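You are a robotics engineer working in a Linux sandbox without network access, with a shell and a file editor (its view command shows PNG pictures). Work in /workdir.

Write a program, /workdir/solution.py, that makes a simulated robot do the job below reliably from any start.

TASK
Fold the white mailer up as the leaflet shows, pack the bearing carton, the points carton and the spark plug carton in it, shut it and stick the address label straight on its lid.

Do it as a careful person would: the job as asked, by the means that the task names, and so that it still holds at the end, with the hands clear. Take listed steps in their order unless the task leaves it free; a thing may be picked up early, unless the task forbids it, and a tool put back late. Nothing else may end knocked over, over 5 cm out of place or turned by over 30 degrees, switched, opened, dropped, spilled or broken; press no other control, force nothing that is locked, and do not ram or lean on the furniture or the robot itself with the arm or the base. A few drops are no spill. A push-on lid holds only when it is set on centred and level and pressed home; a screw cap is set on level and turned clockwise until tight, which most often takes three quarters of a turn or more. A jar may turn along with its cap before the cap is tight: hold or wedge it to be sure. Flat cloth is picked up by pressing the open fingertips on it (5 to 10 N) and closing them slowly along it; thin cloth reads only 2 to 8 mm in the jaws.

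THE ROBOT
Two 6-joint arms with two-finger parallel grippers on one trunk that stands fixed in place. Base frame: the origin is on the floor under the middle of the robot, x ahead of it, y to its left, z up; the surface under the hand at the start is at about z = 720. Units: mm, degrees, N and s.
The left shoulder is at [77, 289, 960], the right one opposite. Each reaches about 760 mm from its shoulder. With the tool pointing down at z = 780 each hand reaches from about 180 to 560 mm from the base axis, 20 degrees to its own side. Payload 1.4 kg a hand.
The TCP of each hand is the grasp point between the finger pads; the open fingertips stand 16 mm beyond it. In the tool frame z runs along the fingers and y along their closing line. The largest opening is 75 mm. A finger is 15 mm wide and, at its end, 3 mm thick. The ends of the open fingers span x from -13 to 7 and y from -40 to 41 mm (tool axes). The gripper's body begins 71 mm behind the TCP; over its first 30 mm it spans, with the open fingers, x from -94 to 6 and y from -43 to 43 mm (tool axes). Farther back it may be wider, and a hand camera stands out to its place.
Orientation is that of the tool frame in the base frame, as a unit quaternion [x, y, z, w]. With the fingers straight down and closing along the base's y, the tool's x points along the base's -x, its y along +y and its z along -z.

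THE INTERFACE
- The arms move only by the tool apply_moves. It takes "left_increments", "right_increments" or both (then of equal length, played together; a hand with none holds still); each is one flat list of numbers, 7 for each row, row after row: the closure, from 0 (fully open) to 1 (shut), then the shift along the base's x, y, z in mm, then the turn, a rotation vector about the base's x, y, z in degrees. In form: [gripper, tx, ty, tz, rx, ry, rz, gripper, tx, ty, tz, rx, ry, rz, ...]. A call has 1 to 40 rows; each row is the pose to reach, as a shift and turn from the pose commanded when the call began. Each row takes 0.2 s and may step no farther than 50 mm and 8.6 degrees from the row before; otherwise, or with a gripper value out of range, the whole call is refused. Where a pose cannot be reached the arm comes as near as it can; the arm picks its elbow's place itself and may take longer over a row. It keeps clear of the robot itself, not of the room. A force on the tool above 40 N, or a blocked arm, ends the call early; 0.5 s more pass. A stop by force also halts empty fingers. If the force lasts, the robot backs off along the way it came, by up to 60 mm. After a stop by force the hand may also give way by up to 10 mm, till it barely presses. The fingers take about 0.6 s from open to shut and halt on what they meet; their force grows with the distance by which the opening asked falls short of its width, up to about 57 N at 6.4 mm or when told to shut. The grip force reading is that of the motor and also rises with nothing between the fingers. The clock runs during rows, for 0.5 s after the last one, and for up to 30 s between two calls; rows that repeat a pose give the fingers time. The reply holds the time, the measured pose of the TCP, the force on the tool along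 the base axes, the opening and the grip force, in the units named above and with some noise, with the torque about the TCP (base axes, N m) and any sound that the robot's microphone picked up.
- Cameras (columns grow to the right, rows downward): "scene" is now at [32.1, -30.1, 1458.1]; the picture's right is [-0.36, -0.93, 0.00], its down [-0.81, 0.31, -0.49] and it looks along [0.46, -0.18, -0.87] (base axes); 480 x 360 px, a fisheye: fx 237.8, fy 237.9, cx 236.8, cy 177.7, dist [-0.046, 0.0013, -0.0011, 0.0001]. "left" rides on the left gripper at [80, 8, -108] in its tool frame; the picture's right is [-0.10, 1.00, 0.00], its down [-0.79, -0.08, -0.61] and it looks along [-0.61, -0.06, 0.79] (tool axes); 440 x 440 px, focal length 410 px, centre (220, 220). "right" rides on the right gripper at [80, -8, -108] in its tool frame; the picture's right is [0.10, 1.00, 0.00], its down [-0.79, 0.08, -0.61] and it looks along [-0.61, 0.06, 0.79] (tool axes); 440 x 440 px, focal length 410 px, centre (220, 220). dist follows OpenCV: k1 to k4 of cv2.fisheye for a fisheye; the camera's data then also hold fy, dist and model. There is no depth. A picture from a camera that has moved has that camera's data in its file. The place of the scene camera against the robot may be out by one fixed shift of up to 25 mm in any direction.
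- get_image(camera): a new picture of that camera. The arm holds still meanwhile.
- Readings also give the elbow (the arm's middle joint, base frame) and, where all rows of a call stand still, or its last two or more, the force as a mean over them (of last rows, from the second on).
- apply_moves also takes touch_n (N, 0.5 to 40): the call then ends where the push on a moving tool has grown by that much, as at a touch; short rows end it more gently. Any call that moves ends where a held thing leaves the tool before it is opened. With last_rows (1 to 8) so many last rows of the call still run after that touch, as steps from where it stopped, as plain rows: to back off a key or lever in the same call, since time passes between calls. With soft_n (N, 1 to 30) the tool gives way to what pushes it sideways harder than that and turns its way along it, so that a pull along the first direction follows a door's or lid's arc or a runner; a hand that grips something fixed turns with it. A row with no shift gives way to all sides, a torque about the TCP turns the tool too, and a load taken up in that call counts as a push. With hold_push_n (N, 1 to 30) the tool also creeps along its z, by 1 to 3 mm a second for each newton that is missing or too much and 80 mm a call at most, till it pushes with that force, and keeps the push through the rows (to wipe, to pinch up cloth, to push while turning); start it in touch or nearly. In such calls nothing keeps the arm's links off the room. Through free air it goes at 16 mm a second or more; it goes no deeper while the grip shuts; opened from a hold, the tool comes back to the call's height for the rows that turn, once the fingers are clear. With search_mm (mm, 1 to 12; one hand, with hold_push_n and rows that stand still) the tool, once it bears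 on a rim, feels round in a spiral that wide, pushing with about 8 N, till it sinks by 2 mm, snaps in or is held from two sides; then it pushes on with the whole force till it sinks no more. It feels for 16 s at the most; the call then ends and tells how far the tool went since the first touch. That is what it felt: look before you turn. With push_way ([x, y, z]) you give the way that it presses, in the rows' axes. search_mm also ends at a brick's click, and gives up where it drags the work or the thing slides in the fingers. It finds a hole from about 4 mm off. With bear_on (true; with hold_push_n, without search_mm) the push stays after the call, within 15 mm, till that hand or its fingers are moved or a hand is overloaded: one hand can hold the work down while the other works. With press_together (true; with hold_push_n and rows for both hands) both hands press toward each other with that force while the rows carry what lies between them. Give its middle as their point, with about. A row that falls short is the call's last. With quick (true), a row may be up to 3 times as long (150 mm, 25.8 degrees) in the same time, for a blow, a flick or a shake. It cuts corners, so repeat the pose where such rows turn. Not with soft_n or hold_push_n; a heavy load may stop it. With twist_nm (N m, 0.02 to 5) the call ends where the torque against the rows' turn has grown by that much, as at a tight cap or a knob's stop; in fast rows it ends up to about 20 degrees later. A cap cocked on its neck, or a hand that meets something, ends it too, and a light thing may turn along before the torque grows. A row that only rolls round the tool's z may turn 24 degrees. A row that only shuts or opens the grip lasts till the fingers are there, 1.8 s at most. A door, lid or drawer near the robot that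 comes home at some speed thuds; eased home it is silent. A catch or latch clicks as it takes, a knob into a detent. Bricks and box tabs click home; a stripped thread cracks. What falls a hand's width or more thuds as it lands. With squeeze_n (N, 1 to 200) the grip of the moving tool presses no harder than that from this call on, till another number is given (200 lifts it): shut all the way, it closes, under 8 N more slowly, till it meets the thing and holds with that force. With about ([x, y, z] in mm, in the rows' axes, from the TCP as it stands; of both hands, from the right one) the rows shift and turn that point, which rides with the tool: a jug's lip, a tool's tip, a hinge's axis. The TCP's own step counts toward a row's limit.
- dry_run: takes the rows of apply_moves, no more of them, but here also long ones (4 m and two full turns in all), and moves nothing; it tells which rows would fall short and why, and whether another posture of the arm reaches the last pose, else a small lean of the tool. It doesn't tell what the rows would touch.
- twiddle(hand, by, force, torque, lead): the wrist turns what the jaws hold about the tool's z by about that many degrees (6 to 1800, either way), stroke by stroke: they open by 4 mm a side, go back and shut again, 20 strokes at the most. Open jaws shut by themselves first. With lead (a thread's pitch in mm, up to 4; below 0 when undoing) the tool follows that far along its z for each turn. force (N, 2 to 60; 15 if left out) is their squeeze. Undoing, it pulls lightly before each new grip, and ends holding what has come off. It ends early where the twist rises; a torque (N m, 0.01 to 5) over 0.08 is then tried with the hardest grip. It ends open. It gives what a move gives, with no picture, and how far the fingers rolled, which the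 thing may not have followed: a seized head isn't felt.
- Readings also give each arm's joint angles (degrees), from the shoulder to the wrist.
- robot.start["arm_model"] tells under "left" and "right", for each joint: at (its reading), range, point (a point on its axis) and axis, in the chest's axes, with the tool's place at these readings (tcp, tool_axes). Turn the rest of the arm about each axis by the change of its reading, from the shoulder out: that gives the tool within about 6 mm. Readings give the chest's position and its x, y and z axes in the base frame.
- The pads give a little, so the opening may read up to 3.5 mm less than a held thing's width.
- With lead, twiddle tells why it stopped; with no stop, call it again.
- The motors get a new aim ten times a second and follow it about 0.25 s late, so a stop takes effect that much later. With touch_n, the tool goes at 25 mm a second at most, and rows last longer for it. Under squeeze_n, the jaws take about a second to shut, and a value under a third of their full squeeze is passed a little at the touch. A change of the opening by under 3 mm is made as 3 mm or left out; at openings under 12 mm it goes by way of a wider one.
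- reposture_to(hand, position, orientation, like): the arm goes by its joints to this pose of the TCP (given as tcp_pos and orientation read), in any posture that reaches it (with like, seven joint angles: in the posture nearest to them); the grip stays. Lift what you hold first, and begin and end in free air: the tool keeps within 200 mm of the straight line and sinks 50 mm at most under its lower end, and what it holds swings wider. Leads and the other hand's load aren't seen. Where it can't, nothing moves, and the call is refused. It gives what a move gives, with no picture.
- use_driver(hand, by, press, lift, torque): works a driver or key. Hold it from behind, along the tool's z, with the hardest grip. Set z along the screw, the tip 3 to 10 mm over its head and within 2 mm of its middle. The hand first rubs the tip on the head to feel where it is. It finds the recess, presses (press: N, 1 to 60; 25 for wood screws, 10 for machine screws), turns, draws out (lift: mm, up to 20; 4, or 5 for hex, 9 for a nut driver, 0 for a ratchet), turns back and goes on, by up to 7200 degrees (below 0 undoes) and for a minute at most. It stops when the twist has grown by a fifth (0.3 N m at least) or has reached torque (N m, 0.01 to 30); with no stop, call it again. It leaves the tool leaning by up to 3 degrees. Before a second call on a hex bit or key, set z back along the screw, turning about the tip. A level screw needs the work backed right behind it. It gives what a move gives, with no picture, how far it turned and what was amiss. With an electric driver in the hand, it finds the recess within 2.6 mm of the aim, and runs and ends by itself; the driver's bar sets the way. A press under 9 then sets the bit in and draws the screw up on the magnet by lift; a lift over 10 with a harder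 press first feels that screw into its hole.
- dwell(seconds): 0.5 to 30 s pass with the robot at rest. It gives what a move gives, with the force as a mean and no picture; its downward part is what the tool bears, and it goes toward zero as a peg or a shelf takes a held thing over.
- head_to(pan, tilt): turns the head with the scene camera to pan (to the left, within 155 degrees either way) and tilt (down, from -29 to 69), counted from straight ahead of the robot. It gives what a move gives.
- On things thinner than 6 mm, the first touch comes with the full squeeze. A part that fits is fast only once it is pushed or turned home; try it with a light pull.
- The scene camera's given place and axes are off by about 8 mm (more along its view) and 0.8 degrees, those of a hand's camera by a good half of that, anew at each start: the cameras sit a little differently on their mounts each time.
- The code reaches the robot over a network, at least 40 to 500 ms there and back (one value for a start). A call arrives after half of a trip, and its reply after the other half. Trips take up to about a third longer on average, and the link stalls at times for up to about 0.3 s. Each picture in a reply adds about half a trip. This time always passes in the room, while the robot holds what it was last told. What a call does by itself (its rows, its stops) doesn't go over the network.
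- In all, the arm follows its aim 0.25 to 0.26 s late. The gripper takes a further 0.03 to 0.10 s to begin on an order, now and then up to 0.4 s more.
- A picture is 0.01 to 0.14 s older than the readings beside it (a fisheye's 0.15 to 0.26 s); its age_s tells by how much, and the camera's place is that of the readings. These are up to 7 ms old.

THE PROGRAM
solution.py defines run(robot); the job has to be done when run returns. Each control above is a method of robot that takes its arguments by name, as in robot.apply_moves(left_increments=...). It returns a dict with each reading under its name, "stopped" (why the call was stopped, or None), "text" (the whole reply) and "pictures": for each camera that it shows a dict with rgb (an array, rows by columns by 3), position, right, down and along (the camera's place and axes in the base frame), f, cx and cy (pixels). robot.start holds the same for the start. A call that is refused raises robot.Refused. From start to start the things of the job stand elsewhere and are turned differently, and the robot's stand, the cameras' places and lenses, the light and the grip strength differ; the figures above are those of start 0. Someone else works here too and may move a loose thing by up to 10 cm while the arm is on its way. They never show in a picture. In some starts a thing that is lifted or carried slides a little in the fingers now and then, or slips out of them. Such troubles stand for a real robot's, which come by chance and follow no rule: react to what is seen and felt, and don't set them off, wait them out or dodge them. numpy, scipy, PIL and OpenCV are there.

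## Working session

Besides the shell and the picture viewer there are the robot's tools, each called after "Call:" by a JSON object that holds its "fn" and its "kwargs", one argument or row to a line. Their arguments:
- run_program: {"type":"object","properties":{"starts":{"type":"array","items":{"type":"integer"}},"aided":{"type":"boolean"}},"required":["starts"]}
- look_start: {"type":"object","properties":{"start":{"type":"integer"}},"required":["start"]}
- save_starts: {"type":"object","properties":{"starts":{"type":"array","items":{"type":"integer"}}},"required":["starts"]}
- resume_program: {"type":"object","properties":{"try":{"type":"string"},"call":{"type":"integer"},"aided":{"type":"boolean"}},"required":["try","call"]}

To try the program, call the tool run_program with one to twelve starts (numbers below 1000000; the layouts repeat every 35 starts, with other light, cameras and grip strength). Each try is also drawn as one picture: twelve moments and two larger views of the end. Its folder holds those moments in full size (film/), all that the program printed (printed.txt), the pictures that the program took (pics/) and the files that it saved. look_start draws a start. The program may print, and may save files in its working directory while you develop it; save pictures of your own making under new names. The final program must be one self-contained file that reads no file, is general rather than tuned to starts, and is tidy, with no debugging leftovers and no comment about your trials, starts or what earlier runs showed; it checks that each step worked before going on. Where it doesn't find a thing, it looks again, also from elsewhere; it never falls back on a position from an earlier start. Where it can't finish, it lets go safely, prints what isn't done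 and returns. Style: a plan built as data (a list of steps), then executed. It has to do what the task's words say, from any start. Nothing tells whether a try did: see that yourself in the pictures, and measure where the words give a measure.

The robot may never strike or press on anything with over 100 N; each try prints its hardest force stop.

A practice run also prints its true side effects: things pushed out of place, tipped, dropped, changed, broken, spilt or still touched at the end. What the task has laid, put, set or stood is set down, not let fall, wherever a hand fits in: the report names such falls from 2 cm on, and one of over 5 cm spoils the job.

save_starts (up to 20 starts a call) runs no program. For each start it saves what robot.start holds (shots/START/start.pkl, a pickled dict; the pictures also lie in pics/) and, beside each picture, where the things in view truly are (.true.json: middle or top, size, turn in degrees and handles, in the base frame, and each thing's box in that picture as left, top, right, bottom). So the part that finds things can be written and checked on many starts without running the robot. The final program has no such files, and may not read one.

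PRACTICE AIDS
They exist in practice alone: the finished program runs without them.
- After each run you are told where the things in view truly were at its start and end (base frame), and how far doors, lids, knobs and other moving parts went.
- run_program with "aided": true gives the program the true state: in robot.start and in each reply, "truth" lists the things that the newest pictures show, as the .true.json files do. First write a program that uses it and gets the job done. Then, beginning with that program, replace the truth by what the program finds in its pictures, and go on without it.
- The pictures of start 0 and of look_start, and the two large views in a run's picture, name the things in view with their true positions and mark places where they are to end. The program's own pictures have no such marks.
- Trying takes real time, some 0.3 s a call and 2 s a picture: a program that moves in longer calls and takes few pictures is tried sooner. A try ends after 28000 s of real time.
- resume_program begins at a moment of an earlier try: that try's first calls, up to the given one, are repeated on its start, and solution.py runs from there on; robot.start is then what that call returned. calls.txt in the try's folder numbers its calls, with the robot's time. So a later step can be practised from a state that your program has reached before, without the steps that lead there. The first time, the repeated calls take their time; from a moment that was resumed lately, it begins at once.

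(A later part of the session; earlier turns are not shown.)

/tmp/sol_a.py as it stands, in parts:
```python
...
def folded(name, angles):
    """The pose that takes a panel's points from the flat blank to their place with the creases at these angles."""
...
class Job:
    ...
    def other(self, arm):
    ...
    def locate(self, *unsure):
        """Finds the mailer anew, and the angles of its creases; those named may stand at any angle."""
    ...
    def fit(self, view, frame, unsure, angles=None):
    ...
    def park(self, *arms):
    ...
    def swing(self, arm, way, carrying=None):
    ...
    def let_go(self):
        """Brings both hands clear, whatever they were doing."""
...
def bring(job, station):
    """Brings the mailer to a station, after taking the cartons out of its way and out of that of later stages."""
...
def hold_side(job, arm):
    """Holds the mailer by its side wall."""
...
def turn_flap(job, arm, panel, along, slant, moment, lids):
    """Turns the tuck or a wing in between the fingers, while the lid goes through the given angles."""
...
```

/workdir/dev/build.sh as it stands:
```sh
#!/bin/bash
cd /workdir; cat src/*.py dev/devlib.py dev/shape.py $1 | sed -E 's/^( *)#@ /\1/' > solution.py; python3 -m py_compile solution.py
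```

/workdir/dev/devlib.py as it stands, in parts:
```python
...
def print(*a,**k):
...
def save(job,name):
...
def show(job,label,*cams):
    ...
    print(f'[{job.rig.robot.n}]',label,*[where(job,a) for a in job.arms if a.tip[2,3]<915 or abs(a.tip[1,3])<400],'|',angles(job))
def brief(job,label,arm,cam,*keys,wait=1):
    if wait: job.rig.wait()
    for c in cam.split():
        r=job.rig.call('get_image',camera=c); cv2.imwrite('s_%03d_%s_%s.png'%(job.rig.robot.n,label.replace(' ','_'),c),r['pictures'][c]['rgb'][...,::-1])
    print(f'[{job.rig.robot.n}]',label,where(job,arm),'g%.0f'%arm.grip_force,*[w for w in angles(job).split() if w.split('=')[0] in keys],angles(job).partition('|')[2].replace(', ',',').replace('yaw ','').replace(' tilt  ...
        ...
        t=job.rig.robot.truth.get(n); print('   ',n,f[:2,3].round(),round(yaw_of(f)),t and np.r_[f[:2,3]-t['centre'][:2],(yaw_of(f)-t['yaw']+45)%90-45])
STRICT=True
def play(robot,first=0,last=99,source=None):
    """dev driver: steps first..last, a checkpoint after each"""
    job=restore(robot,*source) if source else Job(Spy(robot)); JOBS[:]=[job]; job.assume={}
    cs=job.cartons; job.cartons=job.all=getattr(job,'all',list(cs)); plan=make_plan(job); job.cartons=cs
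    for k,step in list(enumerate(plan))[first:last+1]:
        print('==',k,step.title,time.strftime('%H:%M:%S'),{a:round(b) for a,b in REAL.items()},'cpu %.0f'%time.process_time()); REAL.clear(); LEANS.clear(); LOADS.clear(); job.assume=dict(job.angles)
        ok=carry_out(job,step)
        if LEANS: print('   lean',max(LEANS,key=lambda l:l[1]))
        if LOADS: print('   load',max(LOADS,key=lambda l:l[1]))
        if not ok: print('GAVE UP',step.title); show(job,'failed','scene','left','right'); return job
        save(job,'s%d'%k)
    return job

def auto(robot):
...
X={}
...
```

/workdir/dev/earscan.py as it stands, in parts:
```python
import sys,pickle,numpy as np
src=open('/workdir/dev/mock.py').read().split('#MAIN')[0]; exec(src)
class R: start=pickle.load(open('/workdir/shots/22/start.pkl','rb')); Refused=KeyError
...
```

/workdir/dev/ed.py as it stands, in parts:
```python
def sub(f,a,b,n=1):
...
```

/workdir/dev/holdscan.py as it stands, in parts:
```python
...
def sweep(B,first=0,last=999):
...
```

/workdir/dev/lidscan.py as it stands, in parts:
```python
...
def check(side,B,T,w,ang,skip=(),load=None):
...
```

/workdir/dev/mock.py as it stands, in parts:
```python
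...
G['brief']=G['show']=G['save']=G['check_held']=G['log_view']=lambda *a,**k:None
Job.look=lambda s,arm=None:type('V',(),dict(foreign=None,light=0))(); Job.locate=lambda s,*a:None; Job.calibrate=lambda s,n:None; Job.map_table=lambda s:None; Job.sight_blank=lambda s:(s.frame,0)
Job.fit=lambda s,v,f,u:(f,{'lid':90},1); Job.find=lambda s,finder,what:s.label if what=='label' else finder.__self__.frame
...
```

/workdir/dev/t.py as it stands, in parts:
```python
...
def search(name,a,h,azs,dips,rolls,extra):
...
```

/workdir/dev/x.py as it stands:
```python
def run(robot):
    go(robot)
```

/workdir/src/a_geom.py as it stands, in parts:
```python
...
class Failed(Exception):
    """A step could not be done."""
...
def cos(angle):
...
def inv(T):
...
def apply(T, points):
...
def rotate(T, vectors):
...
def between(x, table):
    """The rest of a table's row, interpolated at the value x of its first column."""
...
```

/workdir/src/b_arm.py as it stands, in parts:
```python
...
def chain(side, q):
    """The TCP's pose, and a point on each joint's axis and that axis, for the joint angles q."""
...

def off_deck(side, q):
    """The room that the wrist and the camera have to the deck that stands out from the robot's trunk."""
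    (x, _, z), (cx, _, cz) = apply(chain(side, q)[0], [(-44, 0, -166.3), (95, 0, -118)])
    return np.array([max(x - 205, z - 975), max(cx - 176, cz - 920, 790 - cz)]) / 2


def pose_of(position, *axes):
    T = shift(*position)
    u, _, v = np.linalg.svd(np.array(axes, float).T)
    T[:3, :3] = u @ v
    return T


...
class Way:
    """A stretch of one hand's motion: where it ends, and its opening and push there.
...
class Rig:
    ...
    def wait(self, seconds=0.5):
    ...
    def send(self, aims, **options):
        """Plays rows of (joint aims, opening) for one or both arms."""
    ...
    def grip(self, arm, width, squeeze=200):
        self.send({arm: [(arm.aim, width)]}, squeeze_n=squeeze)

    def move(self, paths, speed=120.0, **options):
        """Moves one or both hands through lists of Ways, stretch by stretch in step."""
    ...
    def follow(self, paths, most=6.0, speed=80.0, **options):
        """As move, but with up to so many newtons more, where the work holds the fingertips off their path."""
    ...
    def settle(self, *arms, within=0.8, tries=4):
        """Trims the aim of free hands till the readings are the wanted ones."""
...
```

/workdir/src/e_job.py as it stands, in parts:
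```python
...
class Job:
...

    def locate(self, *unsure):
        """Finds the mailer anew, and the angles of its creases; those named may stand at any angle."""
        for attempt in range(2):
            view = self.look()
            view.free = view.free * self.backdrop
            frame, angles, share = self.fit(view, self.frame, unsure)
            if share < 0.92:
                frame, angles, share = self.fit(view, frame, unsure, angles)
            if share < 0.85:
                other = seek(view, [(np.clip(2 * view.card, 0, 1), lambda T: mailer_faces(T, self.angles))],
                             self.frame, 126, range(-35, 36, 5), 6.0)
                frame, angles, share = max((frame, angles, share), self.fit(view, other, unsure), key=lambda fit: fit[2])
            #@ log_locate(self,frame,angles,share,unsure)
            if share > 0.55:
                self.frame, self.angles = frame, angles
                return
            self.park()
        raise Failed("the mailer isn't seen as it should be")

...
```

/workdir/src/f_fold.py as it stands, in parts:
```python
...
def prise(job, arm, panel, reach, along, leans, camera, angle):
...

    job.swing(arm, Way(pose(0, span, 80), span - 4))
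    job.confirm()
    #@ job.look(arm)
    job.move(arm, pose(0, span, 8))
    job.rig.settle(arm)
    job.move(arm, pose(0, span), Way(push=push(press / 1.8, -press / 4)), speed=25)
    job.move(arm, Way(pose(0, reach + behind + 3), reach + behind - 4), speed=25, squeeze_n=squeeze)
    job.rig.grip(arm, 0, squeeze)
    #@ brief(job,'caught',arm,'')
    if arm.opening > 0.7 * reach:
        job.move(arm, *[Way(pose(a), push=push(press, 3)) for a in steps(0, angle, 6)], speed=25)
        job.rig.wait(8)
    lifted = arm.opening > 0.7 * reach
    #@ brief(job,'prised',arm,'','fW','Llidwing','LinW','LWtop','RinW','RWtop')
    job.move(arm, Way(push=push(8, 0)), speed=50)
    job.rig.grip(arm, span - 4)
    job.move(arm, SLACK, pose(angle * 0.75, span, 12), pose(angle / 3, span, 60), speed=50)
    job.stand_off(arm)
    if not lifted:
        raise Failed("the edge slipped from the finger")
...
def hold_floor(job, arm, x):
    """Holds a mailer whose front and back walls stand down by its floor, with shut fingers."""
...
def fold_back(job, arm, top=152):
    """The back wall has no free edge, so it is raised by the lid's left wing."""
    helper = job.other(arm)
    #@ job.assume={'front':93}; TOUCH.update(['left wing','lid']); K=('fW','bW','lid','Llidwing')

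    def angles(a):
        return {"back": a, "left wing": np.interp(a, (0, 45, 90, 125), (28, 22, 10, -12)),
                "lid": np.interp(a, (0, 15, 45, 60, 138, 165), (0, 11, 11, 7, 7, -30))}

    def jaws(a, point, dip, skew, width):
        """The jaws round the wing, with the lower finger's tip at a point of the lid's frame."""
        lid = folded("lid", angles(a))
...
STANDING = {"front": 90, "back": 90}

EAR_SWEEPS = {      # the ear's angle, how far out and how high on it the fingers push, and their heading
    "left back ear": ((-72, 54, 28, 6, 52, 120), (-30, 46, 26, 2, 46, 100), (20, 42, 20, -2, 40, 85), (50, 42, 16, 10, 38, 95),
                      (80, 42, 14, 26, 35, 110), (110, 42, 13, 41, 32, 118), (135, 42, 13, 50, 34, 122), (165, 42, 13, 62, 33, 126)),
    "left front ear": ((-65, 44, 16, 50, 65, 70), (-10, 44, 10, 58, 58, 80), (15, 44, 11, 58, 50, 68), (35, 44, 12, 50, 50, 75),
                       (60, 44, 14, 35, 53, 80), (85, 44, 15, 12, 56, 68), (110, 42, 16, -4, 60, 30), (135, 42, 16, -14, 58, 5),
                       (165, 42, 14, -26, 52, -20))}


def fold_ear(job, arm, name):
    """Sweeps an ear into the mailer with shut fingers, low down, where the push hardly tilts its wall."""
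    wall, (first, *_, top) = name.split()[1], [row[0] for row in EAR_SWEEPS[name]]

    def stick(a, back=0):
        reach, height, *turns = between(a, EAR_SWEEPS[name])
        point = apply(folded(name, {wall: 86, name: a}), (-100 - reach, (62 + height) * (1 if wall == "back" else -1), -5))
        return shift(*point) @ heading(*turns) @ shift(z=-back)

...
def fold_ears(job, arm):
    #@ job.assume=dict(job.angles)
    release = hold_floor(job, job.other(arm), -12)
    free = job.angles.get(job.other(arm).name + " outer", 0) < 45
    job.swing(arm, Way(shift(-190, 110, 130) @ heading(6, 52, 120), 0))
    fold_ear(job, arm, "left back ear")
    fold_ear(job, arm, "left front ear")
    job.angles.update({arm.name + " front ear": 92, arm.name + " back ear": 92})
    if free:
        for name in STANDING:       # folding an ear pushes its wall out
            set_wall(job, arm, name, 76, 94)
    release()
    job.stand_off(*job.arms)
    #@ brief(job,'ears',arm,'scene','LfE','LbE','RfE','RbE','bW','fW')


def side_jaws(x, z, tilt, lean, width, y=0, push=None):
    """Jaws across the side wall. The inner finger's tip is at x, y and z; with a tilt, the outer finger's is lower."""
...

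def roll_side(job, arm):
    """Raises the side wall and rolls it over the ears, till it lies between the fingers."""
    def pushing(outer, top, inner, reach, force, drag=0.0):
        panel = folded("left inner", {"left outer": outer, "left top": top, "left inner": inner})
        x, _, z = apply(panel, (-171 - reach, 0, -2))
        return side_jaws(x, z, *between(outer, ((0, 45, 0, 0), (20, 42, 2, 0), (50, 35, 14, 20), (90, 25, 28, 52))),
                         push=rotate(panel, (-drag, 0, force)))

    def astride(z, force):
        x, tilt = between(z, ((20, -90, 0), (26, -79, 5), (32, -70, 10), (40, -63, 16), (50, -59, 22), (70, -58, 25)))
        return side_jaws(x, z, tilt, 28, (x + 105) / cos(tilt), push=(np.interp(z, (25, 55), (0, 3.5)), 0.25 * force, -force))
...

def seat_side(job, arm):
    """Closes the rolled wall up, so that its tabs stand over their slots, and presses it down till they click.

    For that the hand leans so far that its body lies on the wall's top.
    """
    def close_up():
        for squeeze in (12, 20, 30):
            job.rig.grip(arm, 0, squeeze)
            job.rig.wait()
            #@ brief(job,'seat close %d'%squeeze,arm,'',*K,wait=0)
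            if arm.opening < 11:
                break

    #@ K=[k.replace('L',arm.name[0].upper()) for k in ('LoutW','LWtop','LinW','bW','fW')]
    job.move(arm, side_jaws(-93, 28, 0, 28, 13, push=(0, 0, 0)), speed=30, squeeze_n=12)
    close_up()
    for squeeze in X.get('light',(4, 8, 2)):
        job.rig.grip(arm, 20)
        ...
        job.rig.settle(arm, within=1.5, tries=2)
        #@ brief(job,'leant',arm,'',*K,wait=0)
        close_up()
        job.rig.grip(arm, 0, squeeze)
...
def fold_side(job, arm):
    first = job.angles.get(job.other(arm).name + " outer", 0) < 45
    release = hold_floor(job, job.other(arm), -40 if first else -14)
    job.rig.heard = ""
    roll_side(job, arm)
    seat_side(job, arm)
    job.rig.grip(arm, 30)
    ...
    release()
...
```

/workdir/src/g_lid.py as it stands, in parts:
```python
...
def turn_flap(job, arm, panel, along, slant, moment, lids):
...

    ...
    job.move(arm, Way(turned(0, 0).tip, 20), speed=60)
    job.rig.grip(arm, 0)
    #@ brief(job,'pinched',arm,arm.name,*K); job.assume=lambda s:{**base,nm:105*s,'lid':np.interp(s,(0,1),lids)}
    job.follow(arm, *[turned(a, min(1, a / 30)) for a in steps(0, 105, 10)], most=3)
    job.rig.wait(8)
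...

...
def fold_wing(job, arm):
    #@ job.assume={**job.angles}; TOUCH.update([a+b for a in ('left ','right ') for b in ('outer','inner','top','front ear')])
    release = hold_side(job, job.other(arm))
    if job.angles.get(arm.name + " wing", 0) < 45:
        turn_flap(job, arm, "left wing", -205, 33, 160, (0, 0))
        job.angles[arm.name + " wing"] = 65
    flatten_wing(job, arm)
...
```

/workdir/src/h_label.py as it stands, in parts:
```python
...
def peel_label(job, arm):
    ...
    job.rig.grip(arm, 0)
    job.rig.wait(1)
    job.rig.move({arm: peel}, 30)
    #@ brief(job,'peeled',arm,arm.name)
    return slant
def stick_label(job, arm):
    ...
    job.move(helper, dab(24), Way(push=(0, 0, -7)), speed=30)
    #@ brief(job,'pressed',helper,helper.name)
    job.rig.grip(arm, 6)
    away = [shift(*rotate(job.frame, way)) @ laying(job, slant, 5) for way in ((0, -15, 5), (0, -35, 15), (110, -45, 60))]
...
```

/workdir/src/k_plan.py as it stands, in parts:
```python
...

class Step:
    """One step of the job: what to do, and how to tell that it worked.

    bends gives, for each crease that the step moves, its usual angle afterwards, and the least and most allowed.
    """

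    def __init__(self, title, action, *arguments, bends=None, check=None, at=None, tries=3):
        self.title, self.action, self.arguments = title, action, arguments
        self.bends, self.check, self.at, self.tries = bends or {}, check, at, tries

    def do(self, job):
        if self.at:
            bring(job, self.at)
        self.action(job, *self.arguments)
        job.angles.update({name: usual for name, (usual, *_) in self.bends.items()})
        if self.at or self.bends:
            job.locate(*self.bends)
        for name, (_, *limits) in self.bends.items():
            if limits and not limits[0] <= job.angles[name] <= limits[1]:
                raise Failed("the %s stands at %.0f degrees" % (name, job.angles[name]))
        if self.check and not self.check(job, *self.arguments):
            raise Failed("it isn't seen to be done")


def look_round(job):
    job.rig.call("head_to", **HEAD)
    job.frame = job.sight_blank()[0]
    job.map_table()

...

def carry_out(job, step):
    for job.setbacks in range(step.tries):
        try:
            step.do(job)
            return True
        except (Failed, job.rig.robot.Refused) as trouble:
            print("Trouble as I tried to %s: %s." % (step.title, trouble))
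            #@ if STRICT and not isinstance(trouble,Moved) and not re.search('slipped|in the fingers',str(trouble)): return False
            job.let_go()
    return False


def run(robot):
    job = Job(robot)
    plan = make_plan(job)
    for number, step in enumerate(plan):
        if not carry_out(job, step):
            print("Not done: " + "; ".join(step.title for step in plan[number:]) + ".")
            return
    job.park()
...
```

```bash
cd /workdir/dev && cat ed.py && python3 - <<'E'
from ed import *
# --- deck: the backs of the open fingers
between('b_arm','def off_deck','def pose_of','''def off_deck(side, q):
    """The room that the wrist, the camera and the open fingers have to the deck that stands out from the robot's trunk."""
    (x, _, z), *parts = apply(chain(side, q)[0], [(-44, 0, -166.3), (95, 0, -118), *product((-86, 0), (-58, 58), [-52])])
    return np.array([max(x - 205, z - 975), *(max(x - 176, z - 920, 790 - z) for x, _, z in parts)]) / 2


''')
sub('b_arm','''        self.send({arm: [(arm.aim, width)]}, squeeze_n=squeeze)
''','''        self.send({arm: [(arm.aim, width)]}, squeeze_n=squeeze)
        self.wait()
''')
# --- ears
between('f_fold','EAR_SWEEPS = {','    def stick(','''EAR_SWEEPS = {      # the ear's angle, how far out and how high on it the fingers push, and their heading
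    "back": ((-72, 54, 28, 6, 52, 120), (-30, 46, 26, 2, 46, 100), (20, 42, 20, -2, 40, 85), (50, 42, 16, 10, 38, 95),
             (80, 42, 14, 26, 35, 110), (110, 42, 13, 41, 32, 118), (135, 42, 13, 50, 34, 122), (165, 42, 13, 62, 33, 126)),
    "front": ((-65, 44, 16, 50, 65, 70), (-10, 44, 10, 58, 58, 80), (15, 44, 11, 58, 50, 68), (35, 44, 12, 50, 50, 75),
              (60, 44, 14, 35, 53, 80), (85, 44, 15, 12, 56, 68), (110, 42, 16, -4, 60, 30), (135, 42, 16, -14, 58, 5),
              (165, 42, 14, -26, 52, -20))}
# Once a side wall holds the front wall, the fingers may push higher up, which keeps the wrist off the lid.
HIGH_SWEEP = EAR_SWEEPS["front"][:5] + (
    (85, 44, 17, 26, 58, 72), (110, 42, 20, 22, 62, 62), (135, 42, 24, 12, 68, 46), (163, 44, 28, 2, 77, 27))


def fold_ear(job, arm, wall, sweep):
    """Sweeps an ear into the mailer with shut fingers, low down, where the push hardly tilts its wall."""
    name, first, top = "left %s ear" % wall, sweep[0][0], sweep[-1][0]

''')
sub('f_fold','between(a, EAR_SWEEPS[name])','between(a, sweep)')
sub('f_fold','''    fold_ear(job, arm, "left back ear")
    fold_ear(job, arm, "left front ear")
''','''    fold_ear(job, arm, "back", EAR_SWEEPS["back"])
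    fold_ear(job, arm, "front", EAR_SWEEPS["front"] if free else HIGH_SWEEP)
''')
# --- side wall
between('f_fold','def roll_side','def seat_side','''def finger_of(job, arm):
    """How far in and how high the inner fingertip of a hand astride a side wall is."""
    tips = apply(inv(job.frame) @ arm.tip, [(0, -arm.opening / 2, 0), (0, arm.opening / 2, 0)])
    return (tips[:, 0] * arm.side).max(), tips[:, 2].max()


def raise_side(job, arm):
    """Raises the flat side wall with a finger under its edge, and pushes on till it bends in over the ears."""
    def pushing(outer, top, inner, reach, force, drag=0.0):
        panel = folded("left inner", {"left outer": outer, "left top": top, "left inner": inner})
        x, _, z = apply(panel, (-171 - reach, 0, -2))
        return side_jaws(x, z, *between(outer, ((0, 45, 0, 0), (20, 42, 2, 0), (50, 35, 14, 20), (90, 25, 28, 52))),
                         push=rotate(panel, (-drag, 0, force)))

    #@ K=[k.replace('L',arm.name[0].upper()) for k in ('LoutW','LWtop','LinW','bW','fW')]; sd=arm.name; TOUCH.update([sd+' inner',sd+' outer',sd+' top'])
    #@ A=lambda f,t,i:{k.replace('left',sd):v for k,v in {**STANDING,'left outer':f,'left top':t,'left inner':i,'left front ear':90,'left back ear':90}.items()}; job.assume=A(0,0,19)
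    job.swing(arm, side_jaws(-245, 84, 45, 0, 0))
    job.move(arm, side_jaws(-245, 8, 45, 0, 0))
    job.rig.settle(arm)
    job.move(arm, side_jaws(-213, 4, 45, 0, 0), speed=40)
    #@ job.assume=lambda s:A(90*s,5,25)
    job.follow(arm, *[pushing(a, 5, 25, np.interp(a, (40, 90), (32, 20)), 2.2) for a in (0, 5, *range(10, 91, 10))], most=4)
    #@ brief(job,'up',arm,'',*K); job.assume=A(90,15,32)
    job.move(arm, pushing(90, 5, 25, 14, 3))
    job.move(job.other(arm), Way(push=(6, 1, -18)))
    for force in np.arange(7, 18, 1.5):
        job.move(arm, pushing(90, 15, 32, 14, force, 1.5), speed=30)
        job.rig.wait()
        #@ brief(job,'%.1f %s'%(force,np.round(finger_of(job,arm))),arm,'',*K)
        #@ if globals().get("MOCK"): return
        if finger_of(job, arm)[0] > -80:
            return
    raise Failed("the side wall doesn't roll")


def catch_side(job, arm):
    """Pushes a side wall that has been rolled and has sprung back upright again, with the fingers astride it."""
    #@ job.assume=None
    job.swing(arm, side_jaws(-135, 140, 35, 28, 62))
    job.move(arm, side_jaws(-112, 78, 35, 28, 62))
    job.move(job.other(arm), Way(push=(4, 1, -18)))
    job.follow(arm, *[side_jaws(x, 78, tilt, 28, width, push=(force, 0, 0)) for x, tilt, width, force in (
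        (-98, 34, 62, 1), (-84, 32, 60, 2), (-70, 29, 56, 3), (-58, 25, 52, 3.5))], most=3)


def roll_side(job, arm):
    """Rolls the upright side wall down over the ears, till it lies between the fingers."""
    def astride(z, force):
        x, tilt = between(z, ((20, -90, 0), (26, -79, 5), (32, -70, 10), (40, -63, 16), (50, -59, 22), (70, -58, 25)))
        return side_jaws(x, z, tilt, 28, (x + 105) / cos(tilt), push=(np.interp(z, (25, 55), (0, 3.5)), 0.25 * force, -force))

    #@ K=[k.replace('L',arm.name[0].upper()) for k in ('LoutW','LWtop','LinW','bW','fW')]; job.assume=None
    force, z = 5.0, 78.0
    for _ in range(25):
        job.move(arm, astride(z - 7, force), speed=40)
        job.rig.wait()
        last, z = z, finger_of(job, arm)[1]
        force = np.clip(force + (6 - last + z) / 5, 3, 14)
        #@ brief(job,'%.1f %s'%(force,np.round(finger_of(job,arm))),arm,'',*K)
        #@ if globals().get('MOCK') and _>6: break
        if z < 28:
            break
    job.move(job.other(arm), Way(push=(1, 1, -17)))
    #@ job.assume={k.replace('left',arm.name):v for k,v in {**STANDING,'left outer':90,'left top':80,'left inner':100,'left front ear':90,'left back ear':90}.items()}


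''')
sub('f_fold','''            job.rig.grip(arm, 0, squeeze)
            job.rig.wait()
''','''            job.rig.grip(arm, 0, squeeze)
''')
between('f_fold',"    for squeeze in X.get('light'","        #@ brief(job,'leant'",'''    for squeeze in (4, 4, 8, 2, 4):
        width = max(20, arm.opening + 5)
        job.rig.grip(arm, width)
        job.move(arm, side_jaws(width - 110, 30, 0, 48, width, 30, (0, 0, 0)), speed=40)
        job.rig.settle(arm, within=1.5, tries=2)
''')
sub('f_fold','''        job.rig.grip(arm, 0, squeeze)
        for force in (10, 16, 21, 25):
''','''        job.rig.grip(arm, 0, squeeze)
        if arm.grip_force > 15:         # the wall wouldn't slide in the fingers
            continue
        for force in (10, 16, 21, 25):
''')
sub('f_fold','''    roll_side(job, arm)
    seat_side(job, arm)
''','''    (raise_side if job.angles.get(arm.name + " outer", 0) < 25 else catch_side)(job, arm)
    roll_side(job, arm)
    #@ if X.pop('abort side '+arm.name,0): raise Failed('test')
    seat_side(job, arm)
''')
sub('e_place','''        job.rig.grip(arm, 0, squeeze)
        job.rig.wait(1)
''','''        job.rig.grip(arm, 0, squeeze)
        job.rig.wait()
''')
sub('h_label','''    job.rig.grip(arm, 0)
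    job.rig.wait(1)
''','''    job.rig.grip(arm, 0)
''')
sub('h_label','''    #@ brief(job,'pressed',helper,helper.name)
''','''    job.rig.wait(1)
    #@ brief(job,'pressed',helper,helper.name)
''')
# --- the plan: a step that went wrong may yet have done its work
between('k_plan','    def do(self, job):','def look_round','''    def do(self, job):
        if self.at:
            bring(job, self.at)
        self.action(job, *self.arguments)
        self.verify(job)

    def verify(self, job):
        job.angles.update({name: usual for name, (usual, *_) in self.bends.items()})
        if self.at or self.bends:
            job.locate(*self.bends)
        for name, (_, *limits) in self.bends.items():
            if limits and not limits[0] <= job.angles[name] <= limits[1]:
                raise Failed("the %s stands at %.0f degrees" % (name, job.angles[name]))
        if self.check and not self.check(job, *self.arguments):
            raise Failed("it isn't seen to be done")


''')
E
grep -n "job.look(arm)$" ../src/*.py | grep "#@"; sed -n 1,60p ../src/a_geom.py
```

```text
def sub(f,a,b,n=1):
    f='/workdir/src/'+f+'.py' if '/' not in f else '/workdir/'+f
    s=open(f).read(); assert a in s,(f,a); assert n==0 or s.count(a)==1,(f,a,s.count(a)); open(f,'w').write(s.replace(a,b))
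def between(f,a,b,new):
    """replace from the start of a up to the start of b"""
    f='/workdir/src/'+f+'.py' if '/' not in f else '/workdir/'+f
    s=open(f).read(); assert s.count(a)==1,(f,a,s.count(a)); i=s.index(a); j=s.index(b,i+1) if b else len(s); open(f,'w').write(s[:i]+new+s[j:])
../src/f_fold.py:28:    #@ job.look(arm)
../src/f_fold.py:103:    #@ job.look(arm)
../src/f_fold.py:158:    #@ job.look(arm)
"""Fold a roll-end mailer, pack three cartons in it, shut it and stick the label on its lid.

Lengths are in mm, angles in degrees. A pose is a 4 x 4 matrix. The mailer's frame has its origin
on the table under the middle of the floor panel, x to the mailer's right and y toward its lid.
"""
import re
from copy import copy
from functools import partial
from itertools import islice, product

import cv2
import numpy as np
from scipy.ndimage import map_coordinates
from scipy.optimize import least_squares
from scipy.spatial import cKDTree
from scipy.spatial.transform import Rotation

TABLE = 720.0
CARD = 2.8
UP = np.array([0.0, 0.0, 1.0])


class Failed(Exception):
    """A step could not be done."""


class Moved(Failed):
    """The work no longer lies where the step found it."""


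# ---------------------------------------------------------------- geometry

def unit(v):
    v = np.asarray(v, float)
    return v / np.linalg.norm(v, axis=-1, keepdims=True)


def wrap(angle):
    return (angle + 180.0) % 360.0 - 180.0


def cos(angle):
    return np.cos(np.radians(angle))


def sin(angle):
    return np.sin(np.radians(angle))


def shift(x=0.0, y=0.0, z=0.0):
    T = np.eye(4)
    T[:3, 3] = x, y, z
    return T


def turn(axis, angle):
    T = np.eye(4)
    i, j = (axis + 1) % 3, (axis + 2) % 3
    T[i, i] = T[j, j] = cos(angle)
    T[j, i] = sin(angle)
```

```bash
cd /workdir/dev && python3 - <<'E'
from ed import *
sub('e_job','''    def locate(self, *unsure):
        """Finds the mailer anew, and the angles of its creases; those named may stand at any angle."""
''','''    def locate(self, *unsure, guesses=({},)):
        """Finds the mailer anew, and the angles of its creases; those named may stand at any angle."""
''')
sub('e_job','''            frame, angles, share = self.fit(view, self.frame, unsure)
            if share < 0.92:''','''            frame, angles, share = max((self.fit(view, self.frame, unsure, {**self.angles, **guess}) for guess in guesses),
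                                       key=lambda fit: fit[2])
            if share < 0.92:''')
between('k_plan','class Step:','def look_round','''class Step:
    """One step of the job: what to do, where the mailer lies for it, and how to tell that it worked.

    bends gives, for each crease that the step moves, its usual angle afterwards, and the least and most allowed.
    """

    def __init__(self, title, action, *arguments, bends=None, check=None, at=None, tries=3):
        self.title, self.action, self.arguments = title, action, arguments
        self.bends, self.check, self.at, self.tries = bends or {}, check, at, tries
        self.usual = {name: angles[0] for name, angles in self.bends.items()}

    def do(self, job):
        if self.at:
            bring(job, self.at)
        self.action(job, *self.arguments)
        job.angles.update(self.usual)
        if self.at or self.bends:
            job.locate(*self.bends)
        for name, (_, *limits) in self.bends.items():
            if limits and not limits[0] <= job.angles[name] <= limits[1]:
                raise Failed("the %s stands at %.0f degrees" % (name, job.angles[name]))
        if self.check and not self.check(job, *self.arguments):
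            raise Failed("it isn't seen to be done")


''')
between('k_plan','def carry_out','def run(','''def carry_out(job, step):
    """Tries a step till it works. After a setback the hands let go, and the step goes on from what is then seen."""
    before, disturbed = {name: job.angles.get(name, 0.0) for name in step.bends}, False
    for job.setbacks in range(step.tries):
        try:
            if disturbed and step.bends:
                job.locate(*step.bends, guesses=(before, step.usual))
            step.do(job)
            return True
        except (Failed, job.rig.robot.Refused) as trouble:
            print("Trouble as I tried to %s: %s." % (step.title, trouble))
            #@ if not globals().get('MOCK'): show(job,'trouble','scene','left','right')
            #@ if STRICT and not isinstance(trouble,Moved) and not re.search('slipped|in the fingers',str(trouble)): return False
            disturbed = disturbed or not isinstance(trouble, Moved)
            job.let_go()
    return False


''')
sub('f_fold','''    helper = job.other(arm)
    #@ job.assume={'front':93}; TOUCH''','''    if job.angles.get("back", 0) > 68:
        return
    helper = job.other(arm)
    #@ job.assume={'front':93}; TOUCH''')
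sub('f_fold','''    first = job.angles.get(job.other(arm).name + " outer", 0) < 45
    release = hold_floor(job, job.other(arm), -40 if first else -14)
    job.rig.heard = ""
    (raise_side if job.angles.get(arm.name + " outer", 0) < 25 else catch_side)(job, arm)
''','''    here, across = (job.angles.get(side.name + " outer", 0) for side in (arm, job.other(arm)))
    if here > 80 and "click" in job.rig.heard:
        return
    release = hold_floor(job, job.other(arm), -40 if across < 45 else -14)
    job.rig.heard = ""
    (raise_side if here < 25 else catch_side)(job, arm)
''')
sub('g_lid','''    #@ job.assume={**job.angles}
    release = hold_side(job, job.other(arm))
    turn_flap(job, arm, "tuck"''','''    #@ job.assume={**job.angles}
    if job.angles.get("tuck", 0) > 40:
        return
    release = hold_side(job, job.other(arm))
    turn_flap(job, arm, "tuck"''')
sub('dev/devlib.py','def brief(job,label,arm,cam,*keys,wait=1):','def brief(job,label,arm,cam,*keys,wait=0):')
sub('dev/devlib.py','STRICT=True','STRICT=False')
sub('dev/mock.py','Job.locate=lambda s,*a:None','Job.locate=lambda s,*a,**k:None')
sub('dev/devlib.py',"        save(job,'s%d'%k)\n    return job","        save(job,'s%d'%k)\n    if last>=len(plan)-1: job.park(); show(job,'end','scene'); print('The mailer is done')\n    return job")
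E
cd ..; dev/build.sh dev/x.py; V=2 N=8 python3 -u dev/mock.py 22,0 11 11 2>&1 | grep -v "f1@" | cut -c1-200; (python3 -u dev/mock.py "*range(0,35,2)" > /tmp/m0.txt 2>&1 & python3 -u dev/mock.py "*range(1,35,2)" > /tmp/m1.txt 2>&1; wait); cat /tmp/m0.txt /tmp/m1.txt | grep -E "####|FAIL|Error|lean|tight" | grep -B1 -E "FAIL|Error|lean|tight" | cut -c1-170 | head -70
```

```text
#### layout 22 [(404, 30, -93), (415, 100, -83), (371, 170, -89), (440, 70, -90)]
  == 11 fold the right ears in
    shove left [371. 170.] -89
    fold_ears1827/hold_floo1637:  lean left 6
    fold_ear1791: [r right wing:plate@73 4]
    fold_ear1791: [r right wing:plate@73 0]
    fold_ear1791: [r right wing:plate@73 2]
    fold_ear1791: [r right wing:plate@73 3]
    fold_ear1791: [r right wing:plate@73 2]
    fold_ear1791: [r right wing:plate@73 0]
    fold_ears1830/fold_ear1796: [r right wing:plate@73 1]
    fold_ear1791: [r DECK 0]
    fold_ear1791:  lean right 8
    fold_ear1791:  lean right 7
    fold_ear1791: [r right front ear:f2@30 -1] [r lid:wrist@153 4]
    fold_ear1791: [r front:f2@32 0] [r lid:wrist@155 1] [r tuck:wrist@155 -1]
    fold_ears1831/fold_ear1796: [r front:f2@35 2] [r lid:wrist@155 2] [r tuck:wrist@155 2]
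    fold_ears1836/<lambda>1641:  lean left 6
   5 s
#### layout 0 [(416, 20, -90), (415, 10, -90), (395, 10, -90), (440, 0, -90)]
  == 11 fold the right ears in
    shove right [395.  10.] -90
    fold_ear1791: [r right wing:plate@73 4]
    fold_ear1791: [r right wing:plate@73 0]
    fold_ear1791: [r right wing:plate@73 1]
    fold_ear1791: [r right wing:plate@73 3]
    fold_ear1791: [r right wing:plate@73 2]
    fold_ear1791: [r right wing:plate@73 0]
    fold_ears1830/fold_ear1796: [r right wing:plate@73 1]
    fold_ear1791: [r right wing:wrist@143 2] [r lid:wrist@145 2]
    fold_ear1791: MIX 28 link/cam 1/2 [r front:f2@32 0] [r lid:wrist@148 2] [r right wing:wrist@149 3]
    fold_ears1831/fold_ear1796: [r front:f2@38 3] [r lid:wrist@143 3] [r right wing:wrist@143 2] [r right front ear:f2@32 -1]
   4 s
#### layout 8 [(416, 20, -90), (415, 10, -90), (395, 40, -89), (440, 0, -90)]
    do2269/stick_lab2206/peel_labe2191:  lean right 12
    do2269/stick_lab2206/peel_labe2197:  lean right 15
--
#### layout 22 [(404, 30, -93), (415, 100, -83), (371, 170, -89), (440, 70, -90)]
    fold_ears1831/fold_ear1788:  lean right 10
--
#### layout 13 [(416, 140, -72), (415, 10, -90), (395, 60, -88), (440, 0, -90)]
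    do2269/fold_back1743:  lean right 11
    do2269/fold_back1753:  lean right 11
--
#### layout 23 [(416, 50, -86), (415, 10, -90), (395, 130, -86), (440, 0, -90)]
    do2269/stick_lab2206/peel_labe2191:  lean right 13
```

```bash
cd /workdir && : > dev/queue.txt; dev/build.sh dev/x.py
```

```text
(no output)
```

Call:
{"fn": "run_program", "kwargs": {
  "starts": [22,10,23,24,26,28,29,30,31,32,33,34],
  "aided": true
}}

```text
start 22: the program ran to its end; ended at 2329 s after 1225 calls; force stops 1, the hardest at 40 N; side effects: none; picture: runs/103_start22/film.png
truly, at the start (base frame, mm): white mailer middle [511.0, 171.0, 721.0], turned -155.0 degrees; bearing carton middle [509.0, 510.0, 729.0], turned -103.0 degrees; white mailer inside top [512.0, 167.0, 723.0], turned -155.0 degrees; points carton middle [377.0, -37.0, 730.0], turned 72.0 degrees; spark plug carton middle [412.0, 362.0, 732.0], turned -145.0 degrees; address label middle [526.0, -206.0, 795.0], turned -95.0 degrees; white mailer front wall middle [472.0, 254.0, 721.0], turned to 0.0 degrees (shut 90.0, open 0.0); white mailer right front ear middle [357.0, 200.0, 721.0], turned to -0.0 degrees (shut 90.0, open 0.0); white mailer left front ear middle [588.0, 307.0, 721.0], turned to -0.0 degrees (shut 90.0, open 0.0); white mailer right outer wall middle [389.0, 115.0, 721.0], turned to 0.0 degrees (shut 90.0, open 0.0); white mailer right wall top middle [358.0, 101.0, 721.0], turned to 0.0 degrees (shut 90.0, open 0.0); white mailer right inner wall middle [328.0, 87.0, 721.0], turned to 0.0 degrees (shut 90.0, open 0.0); white mailer left outer wall middle [632.0, 227.0, 721.0], turned to 0.0 degrees (shut 90.0, open 0.0); label feeder middle [564.0, -209.0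, 757.0], turned -95.0 degrees; white mailer left wall top middle [663.0, 242.0, 721.0], turned to 0.0 degrees (shut 90.0, open 0.0); white mailer back wall middle [549.0, 87.0, 721.0], turned to -0.0 degrees (shut 90.0, open 0.0)
truly, at the end (base frame, mm): white mailer middle [471.0, -33.0, 721.0], turned -89.0 degrees; bearing carton middle [514.0, 105.0, 746.0], turned 178.0 degrees; white mailer inside top [475.0, -33.0, 723.0], turned -89.0 degrees; points carton middle [431.0, -325.0, 730.0], turned -90.0 degrees; spark plug carton middle [391.0, 482.0, 732.0], turned -160.0 degrees; address label middle [526.0, -206.0, 795.0], turned -95.0 degrees
truly, parts that move: white mailer front wall turns from 90 (shut) to 0 (open) degrees: 0 at the start, 0 to 140.5 on the way, 89.9 at the end; white mailer right front ear turns from 90 (shut) to 0 (open) degrees: -0 at the start, -11.9 to 168.3 on the way, 100.7 at the end; white mailer left front ear turns from 90 (shut) to 0 (open) degrees: -0 at the start, -11.9 to 159.8 on the way, 89.6 at the end; white mailer right outer wall turns from 90 (shut) to 0 (open) degrees: 0 at the start, 0 to 90.7 on the way, 89.6 at the end; white mailer right wall top turns from 90 (shut) to 0 (open) degrees: 0 at the start, -1.1 to 97.2 on the way, 80.9 at the end; white mailer right inner wall turns from 90 (shut) to 0 (open) degrees: 0 at the start, 0 to 110.3 on the way, 98.4 at the end; white mailer left outer wall turns from 90 (shut) to 0 (open) degrees: 0 at the start, 0 to 90.8 on the way, 89.6 at the end; white mailer left wall top turns from 90 (shut) to 0 (open) degrees: 0 at the start, -0.2 to 80.2 on the way, 79.3 at the end
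Trouble as I tried to pack the bearing carton: it isn't seen to be done.
Trouble as I tried to pack the bearing carton: the bearing carton isn't found.
Trouble as I tried to pack the bearing carton: the bearing carton isn't found.
Trouble as I tried to pack the bearing carton: the bearing carton isn't found.
Trouble as I tried to pack the bearing carton: the bearing carton isn't found.
GAVE UP pack the bearing carton

start 10: the program ran to its end; ended at 2621 s after 1464 calls; force stops 0; side effects: none; picture: runs/103_start10/film.png
truly, at the start (base frame, mm): white mailer middle [393.0, 84.0, 721.0], turned -98.0 degrees; bearing carton middle [230.0, 126.0, 729.0], turned 79.0 degrees; white mailer inside top [397.0, 84.0, 723.0], turned -98.0 degrees; points carton middle [468.0, -229.0, 730.0], turned 122.0 degrees; spark plug carton middle [269.0, 331.0, 732.0], turned -75.0 degrees; address label middle [367.0, -410.0, 795.0], turned -101.0 degrees; white mailer right inner wall middle [366.0, -115.0, 721.0], turned to 0.0 degrees (shut 90.0, open 0.0); white mailer right wall top middle [370.0, -82.0, 721.0], turned to 0.0 degrees (shut 90.0, open 0.0); white mailer right outer wall middle [375.0, -49.0, 721.0], turned to 0.0 degrees (shut 90.0, open 0.0); white mailer right front ear middle [286.0, -30.0, 721.0], turned to -0.0 degrees (shut 90.0, open 0.0); white mailer right back ear middle [466.0, -54.0, 721.0], turned to 0.0 degrees (shut 90.0, open 0.0); white mailer left front ear middle [319.0, 222.0, 721.0], turned to -0.0 degrees (shut 90.0, open 0.0); white mailer front wall middle [302.0, 96.0, 721.0], turned to 0.0 degrees (shut 90.0, open 0.0); label feeder middle [404.0, -417.0, 757.0], turned -101.0 degrees; white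 mailer left outer wall middle [410.0, 217.0, 721.0], turned to 0.0 degrees (shut 90.0, open 0.0); white mailer left wall top middle [415.0, 251.0, 721.0], turned to 0.0 degrees (shut 90.0, open 0.0)
truly, at the end (base frame, mm): address label middle [367.0, -410.0, 795.0], turned -101.0 degrees; label feeder middle [404.0, -417.0, 757.0], turned -101.0 degrees
truly, parts that move: white mailer right inner wall turns from 90 (shut) to 0 (open) degrees: 0 at the start, 0 to 110.7 on the way, 95.2 at the end; white mailer right wall top turns from 90 (shut) to 0 (open) degrees: 0 at the start, -0.3 to 98.4 on the way, 84 at the end; white mailer right outer wall turns from 90 (shut) to 0 (open) degrees: 0 at the start, 0 to 90.7 on the way, 89.6 at the end; white mailer right front ear turns from 90 (shut) to 0 (open) degrees: -0 at the start, -25.1 to 167 on the way, 89.6 at the end; white mailer right back ear turns from 90 (shut) to 0 (open) degrees: 0 at the start, -23.7 to 163.7 on the way, 89.6 at the end; white mailer left front ear turns from 90 (shut) to 0 (open) degrees: -0 at the start, -25.1 to 163.6 on the way, 89.6 at the end; white mailer front wall turns from 90 (shut) to 0 (open) degrees: 0 at the start, 0 to 145.4 on the way, 89.7 at the end; white mailer left outer wall turns from 90 (shut) to 0 (open) degrees: 0 at the start, 0 to 90.8 on the way, 89.6 at the end
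Trouble as I tried to shut the lid: the lid doesn't go down.
Trouble as I tried to shut the lid: the mailer isn't seen as it should be.
Trouble as I tried to shut the lid: the mailer has been moved.
GAVE UP shut the lid

start 23: the program ran to its end; ended at 3550 s after 2024 calls; force stops 3, the hardest at 48 N; side effects: none; picture: runs/103_start23/film.png
truly, at the start (base frame, mm): white mailer middle [394.0, 14.0, 721.0], turned -75.0 degrees; bearing carton middle [459.0, 245.0, 729.0], turned 159.0 degrees; white mailer inside top [398.0, 15.0, 723.0], turned -75.0 degrees; points carton middle [249.0, -391.0, 730.0], turned 151.0 degrees; spark plug carton middle [448.0, 362.0, 732.0], turned -12.0 degrees; address label middle [352.0, -346.0, 795.0], turned -59.0 degrees; white mailer left front ear middle [273.0, 113.0, 721.0], turned to -0.0 degrees (shut 90.0, open 0.0); white mailer left outer wall middle [358.0, 144.0, 721.0], turned to 0.0 degrees (shut 90.0, open 0.0); white mailer left wall top middle [349.0, 176.0, 721.0], turned to 0.0 degrees (shut 90.0, open 0.0); white mailer left inner wall middle [341.0, 208.0, 721.0], turned to 0.0 degrees (shut 90.0, open 0.0); white mailer right front ear middle [340.0, -133.0, 721.0], turned to -0.0 degrees (shut 90.0, open 0.0); white mailer front wall middle [305.0, -10.0, 721.0], turned to 0.0 degrees (shut 90.0, open 0.0); white mailer left back ear middle [448.0, 161.0, 721.0], turned to 0.0 degrees (shut 90.0, open 0.0); white mailer right outer wall middle [429.0, -115.0, 721.0], turned to 0.0 degrees (shut 90.0, open 0.0); label feeder middle [385.0, -326.0, 757.0], turned -59.0 degrees; white mailer right wall top middle [438.0, -148.0, 721.0], turned to 0.0 degrees (shut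 90.0, open 0.0)
truly, at the end (base frame, mm): address label middle [383.0, -341.0, 795.0], turned -75.0 degrees; label feeder middle [388.0, -325.0, 757.0], turned -59.0 degrees
truly, parts that move: white mailer left front ear turns from 90 (shut) to 0 (open) degrees: -0 at the start, -6.7 to 160.9 on the way, 89.6 at the end; white mailer left outer wall turns from 90 (shut) to 0 (open) degrees: 0 at the start, -0.1 to 91 on the way, 89.7 at the end; white mailer left wall top turns from 90 (shut) to 0 (open) degrees: 0 at the start, -0.2 to 79.9 on the way, 76.6 at the end; white mailer left inner wall turns from 90 (shut) to 0 (open) degrees: 0 at the start, -0.1 to 114.2 on the way, 102.5 at the end; white mailer right front ear turns from 90 (shut) to 0 (open) degrees: -0 at the start, -6.7 to 169.7 on the way, 89.5 at the end; white mailer front wall turns from 90 (shut) to 0 (open) degrees: 0 at the start, 0 to 138 on the way, 89.3 at the end; white mailer left back ear turns from 90 (shut) to 0 (open) degrees: 0 at the start, -27.8 to 163.4 on the way, 89.6 at the end; white mailer right outer wall turns from 90 (shut) to 0 (open) degrees: 0 at the start, -0.1 to 90.7 on the way, 89.6 at the end
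Trouble as I tried to lay the mailer ready: the bearing carton isn't in the fingers.
Trouble as I tried to roll the left wall over: the side wall's tabs don't click.
Trouble as I tried to pack the points carton: the points carton isn't in the fingers.
Trouble as I tried to pack the points carton: the points carton isn't in the fingers.
Trouble as I tried to stick the label on: it isn't seen to be done.
Trouble as I tried to stick the label on: it isn't seen to be done.
Trouble as I tried to stick the label on: it isn't seen to be done.
GAVE UP stick the label on

start 24: the program ran to its end; ended at 3213 s after 1710 calls; force stops 0; side effects: none; picture: runs/103_start24/film.png
truly, at the start (base frame, mm): white mailer middle [489.0, 101.0, 721.0], turned 168.0 degrees; bearing carton middle [308.0, 253.0, 729.0], turned -18.0 degrees; white mailer inside top [488.0, 97.0, 723.0], turned 168.0 degrees; points carton middle [296.0, -258.0, 730.0], turned -133.0 degrees; spark plug carton middle [305.0, 411.0, 732.0], turned -93.0 degrees; address label middle [490.0, -304.0, 795.0], turned -72.0 degrees; white mailer right front ear middle [383.0, 216.0, 721.0], turned to -0.0 degrees (shut 90.0, open 0.0); white mailer right inner wall middle [292.0, 143.0, 721.0], turned to 0.0 degrees (shut 90.0, open 0.0); white mailer right wall top middle [325.0, 136.0, 721.0], turned to 0.0 degrees (shut 90.0, open 0.0); white mailer right outer wall middle [358.0, 129.0, 721.0], turned to 0.0 degrees (shut 90.0, open 0.0); white mailer right back ear middle [346.0, 39.0, 721.0], turned to 0.0 degrees (shut 90.0, open 0.0); white mailer front wall middle [508.0, 191.0, 721.0], turned to 0.0 degrees (shut 90.0, open 0.0); white mailer right lid wing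 middle [339.0, -54.0, 721.0], turned to 0.0 degrees (shut 90.0, open 0.0); white mailer lid middle [451.0, -77.0, 721.0], turned to -0.0 degrees (shut 90.0, open 0.0); white mailer back wall middle [470.0, 11.0, 721.0], turned to -0.0 degrees (shut 90.0, open 0.0); white mailer tuck flap middle [433.0, -162.0, 721.0], turned to -0.0 degrees (shut 90.0, open 0.0)
truly, at the end (base frame, mm): address label middle [447.0, -13.0, 782.0], turned -89.0 degrees; label feeder middle [526.0, -292.0, 757.0], turned -72.0 degrees
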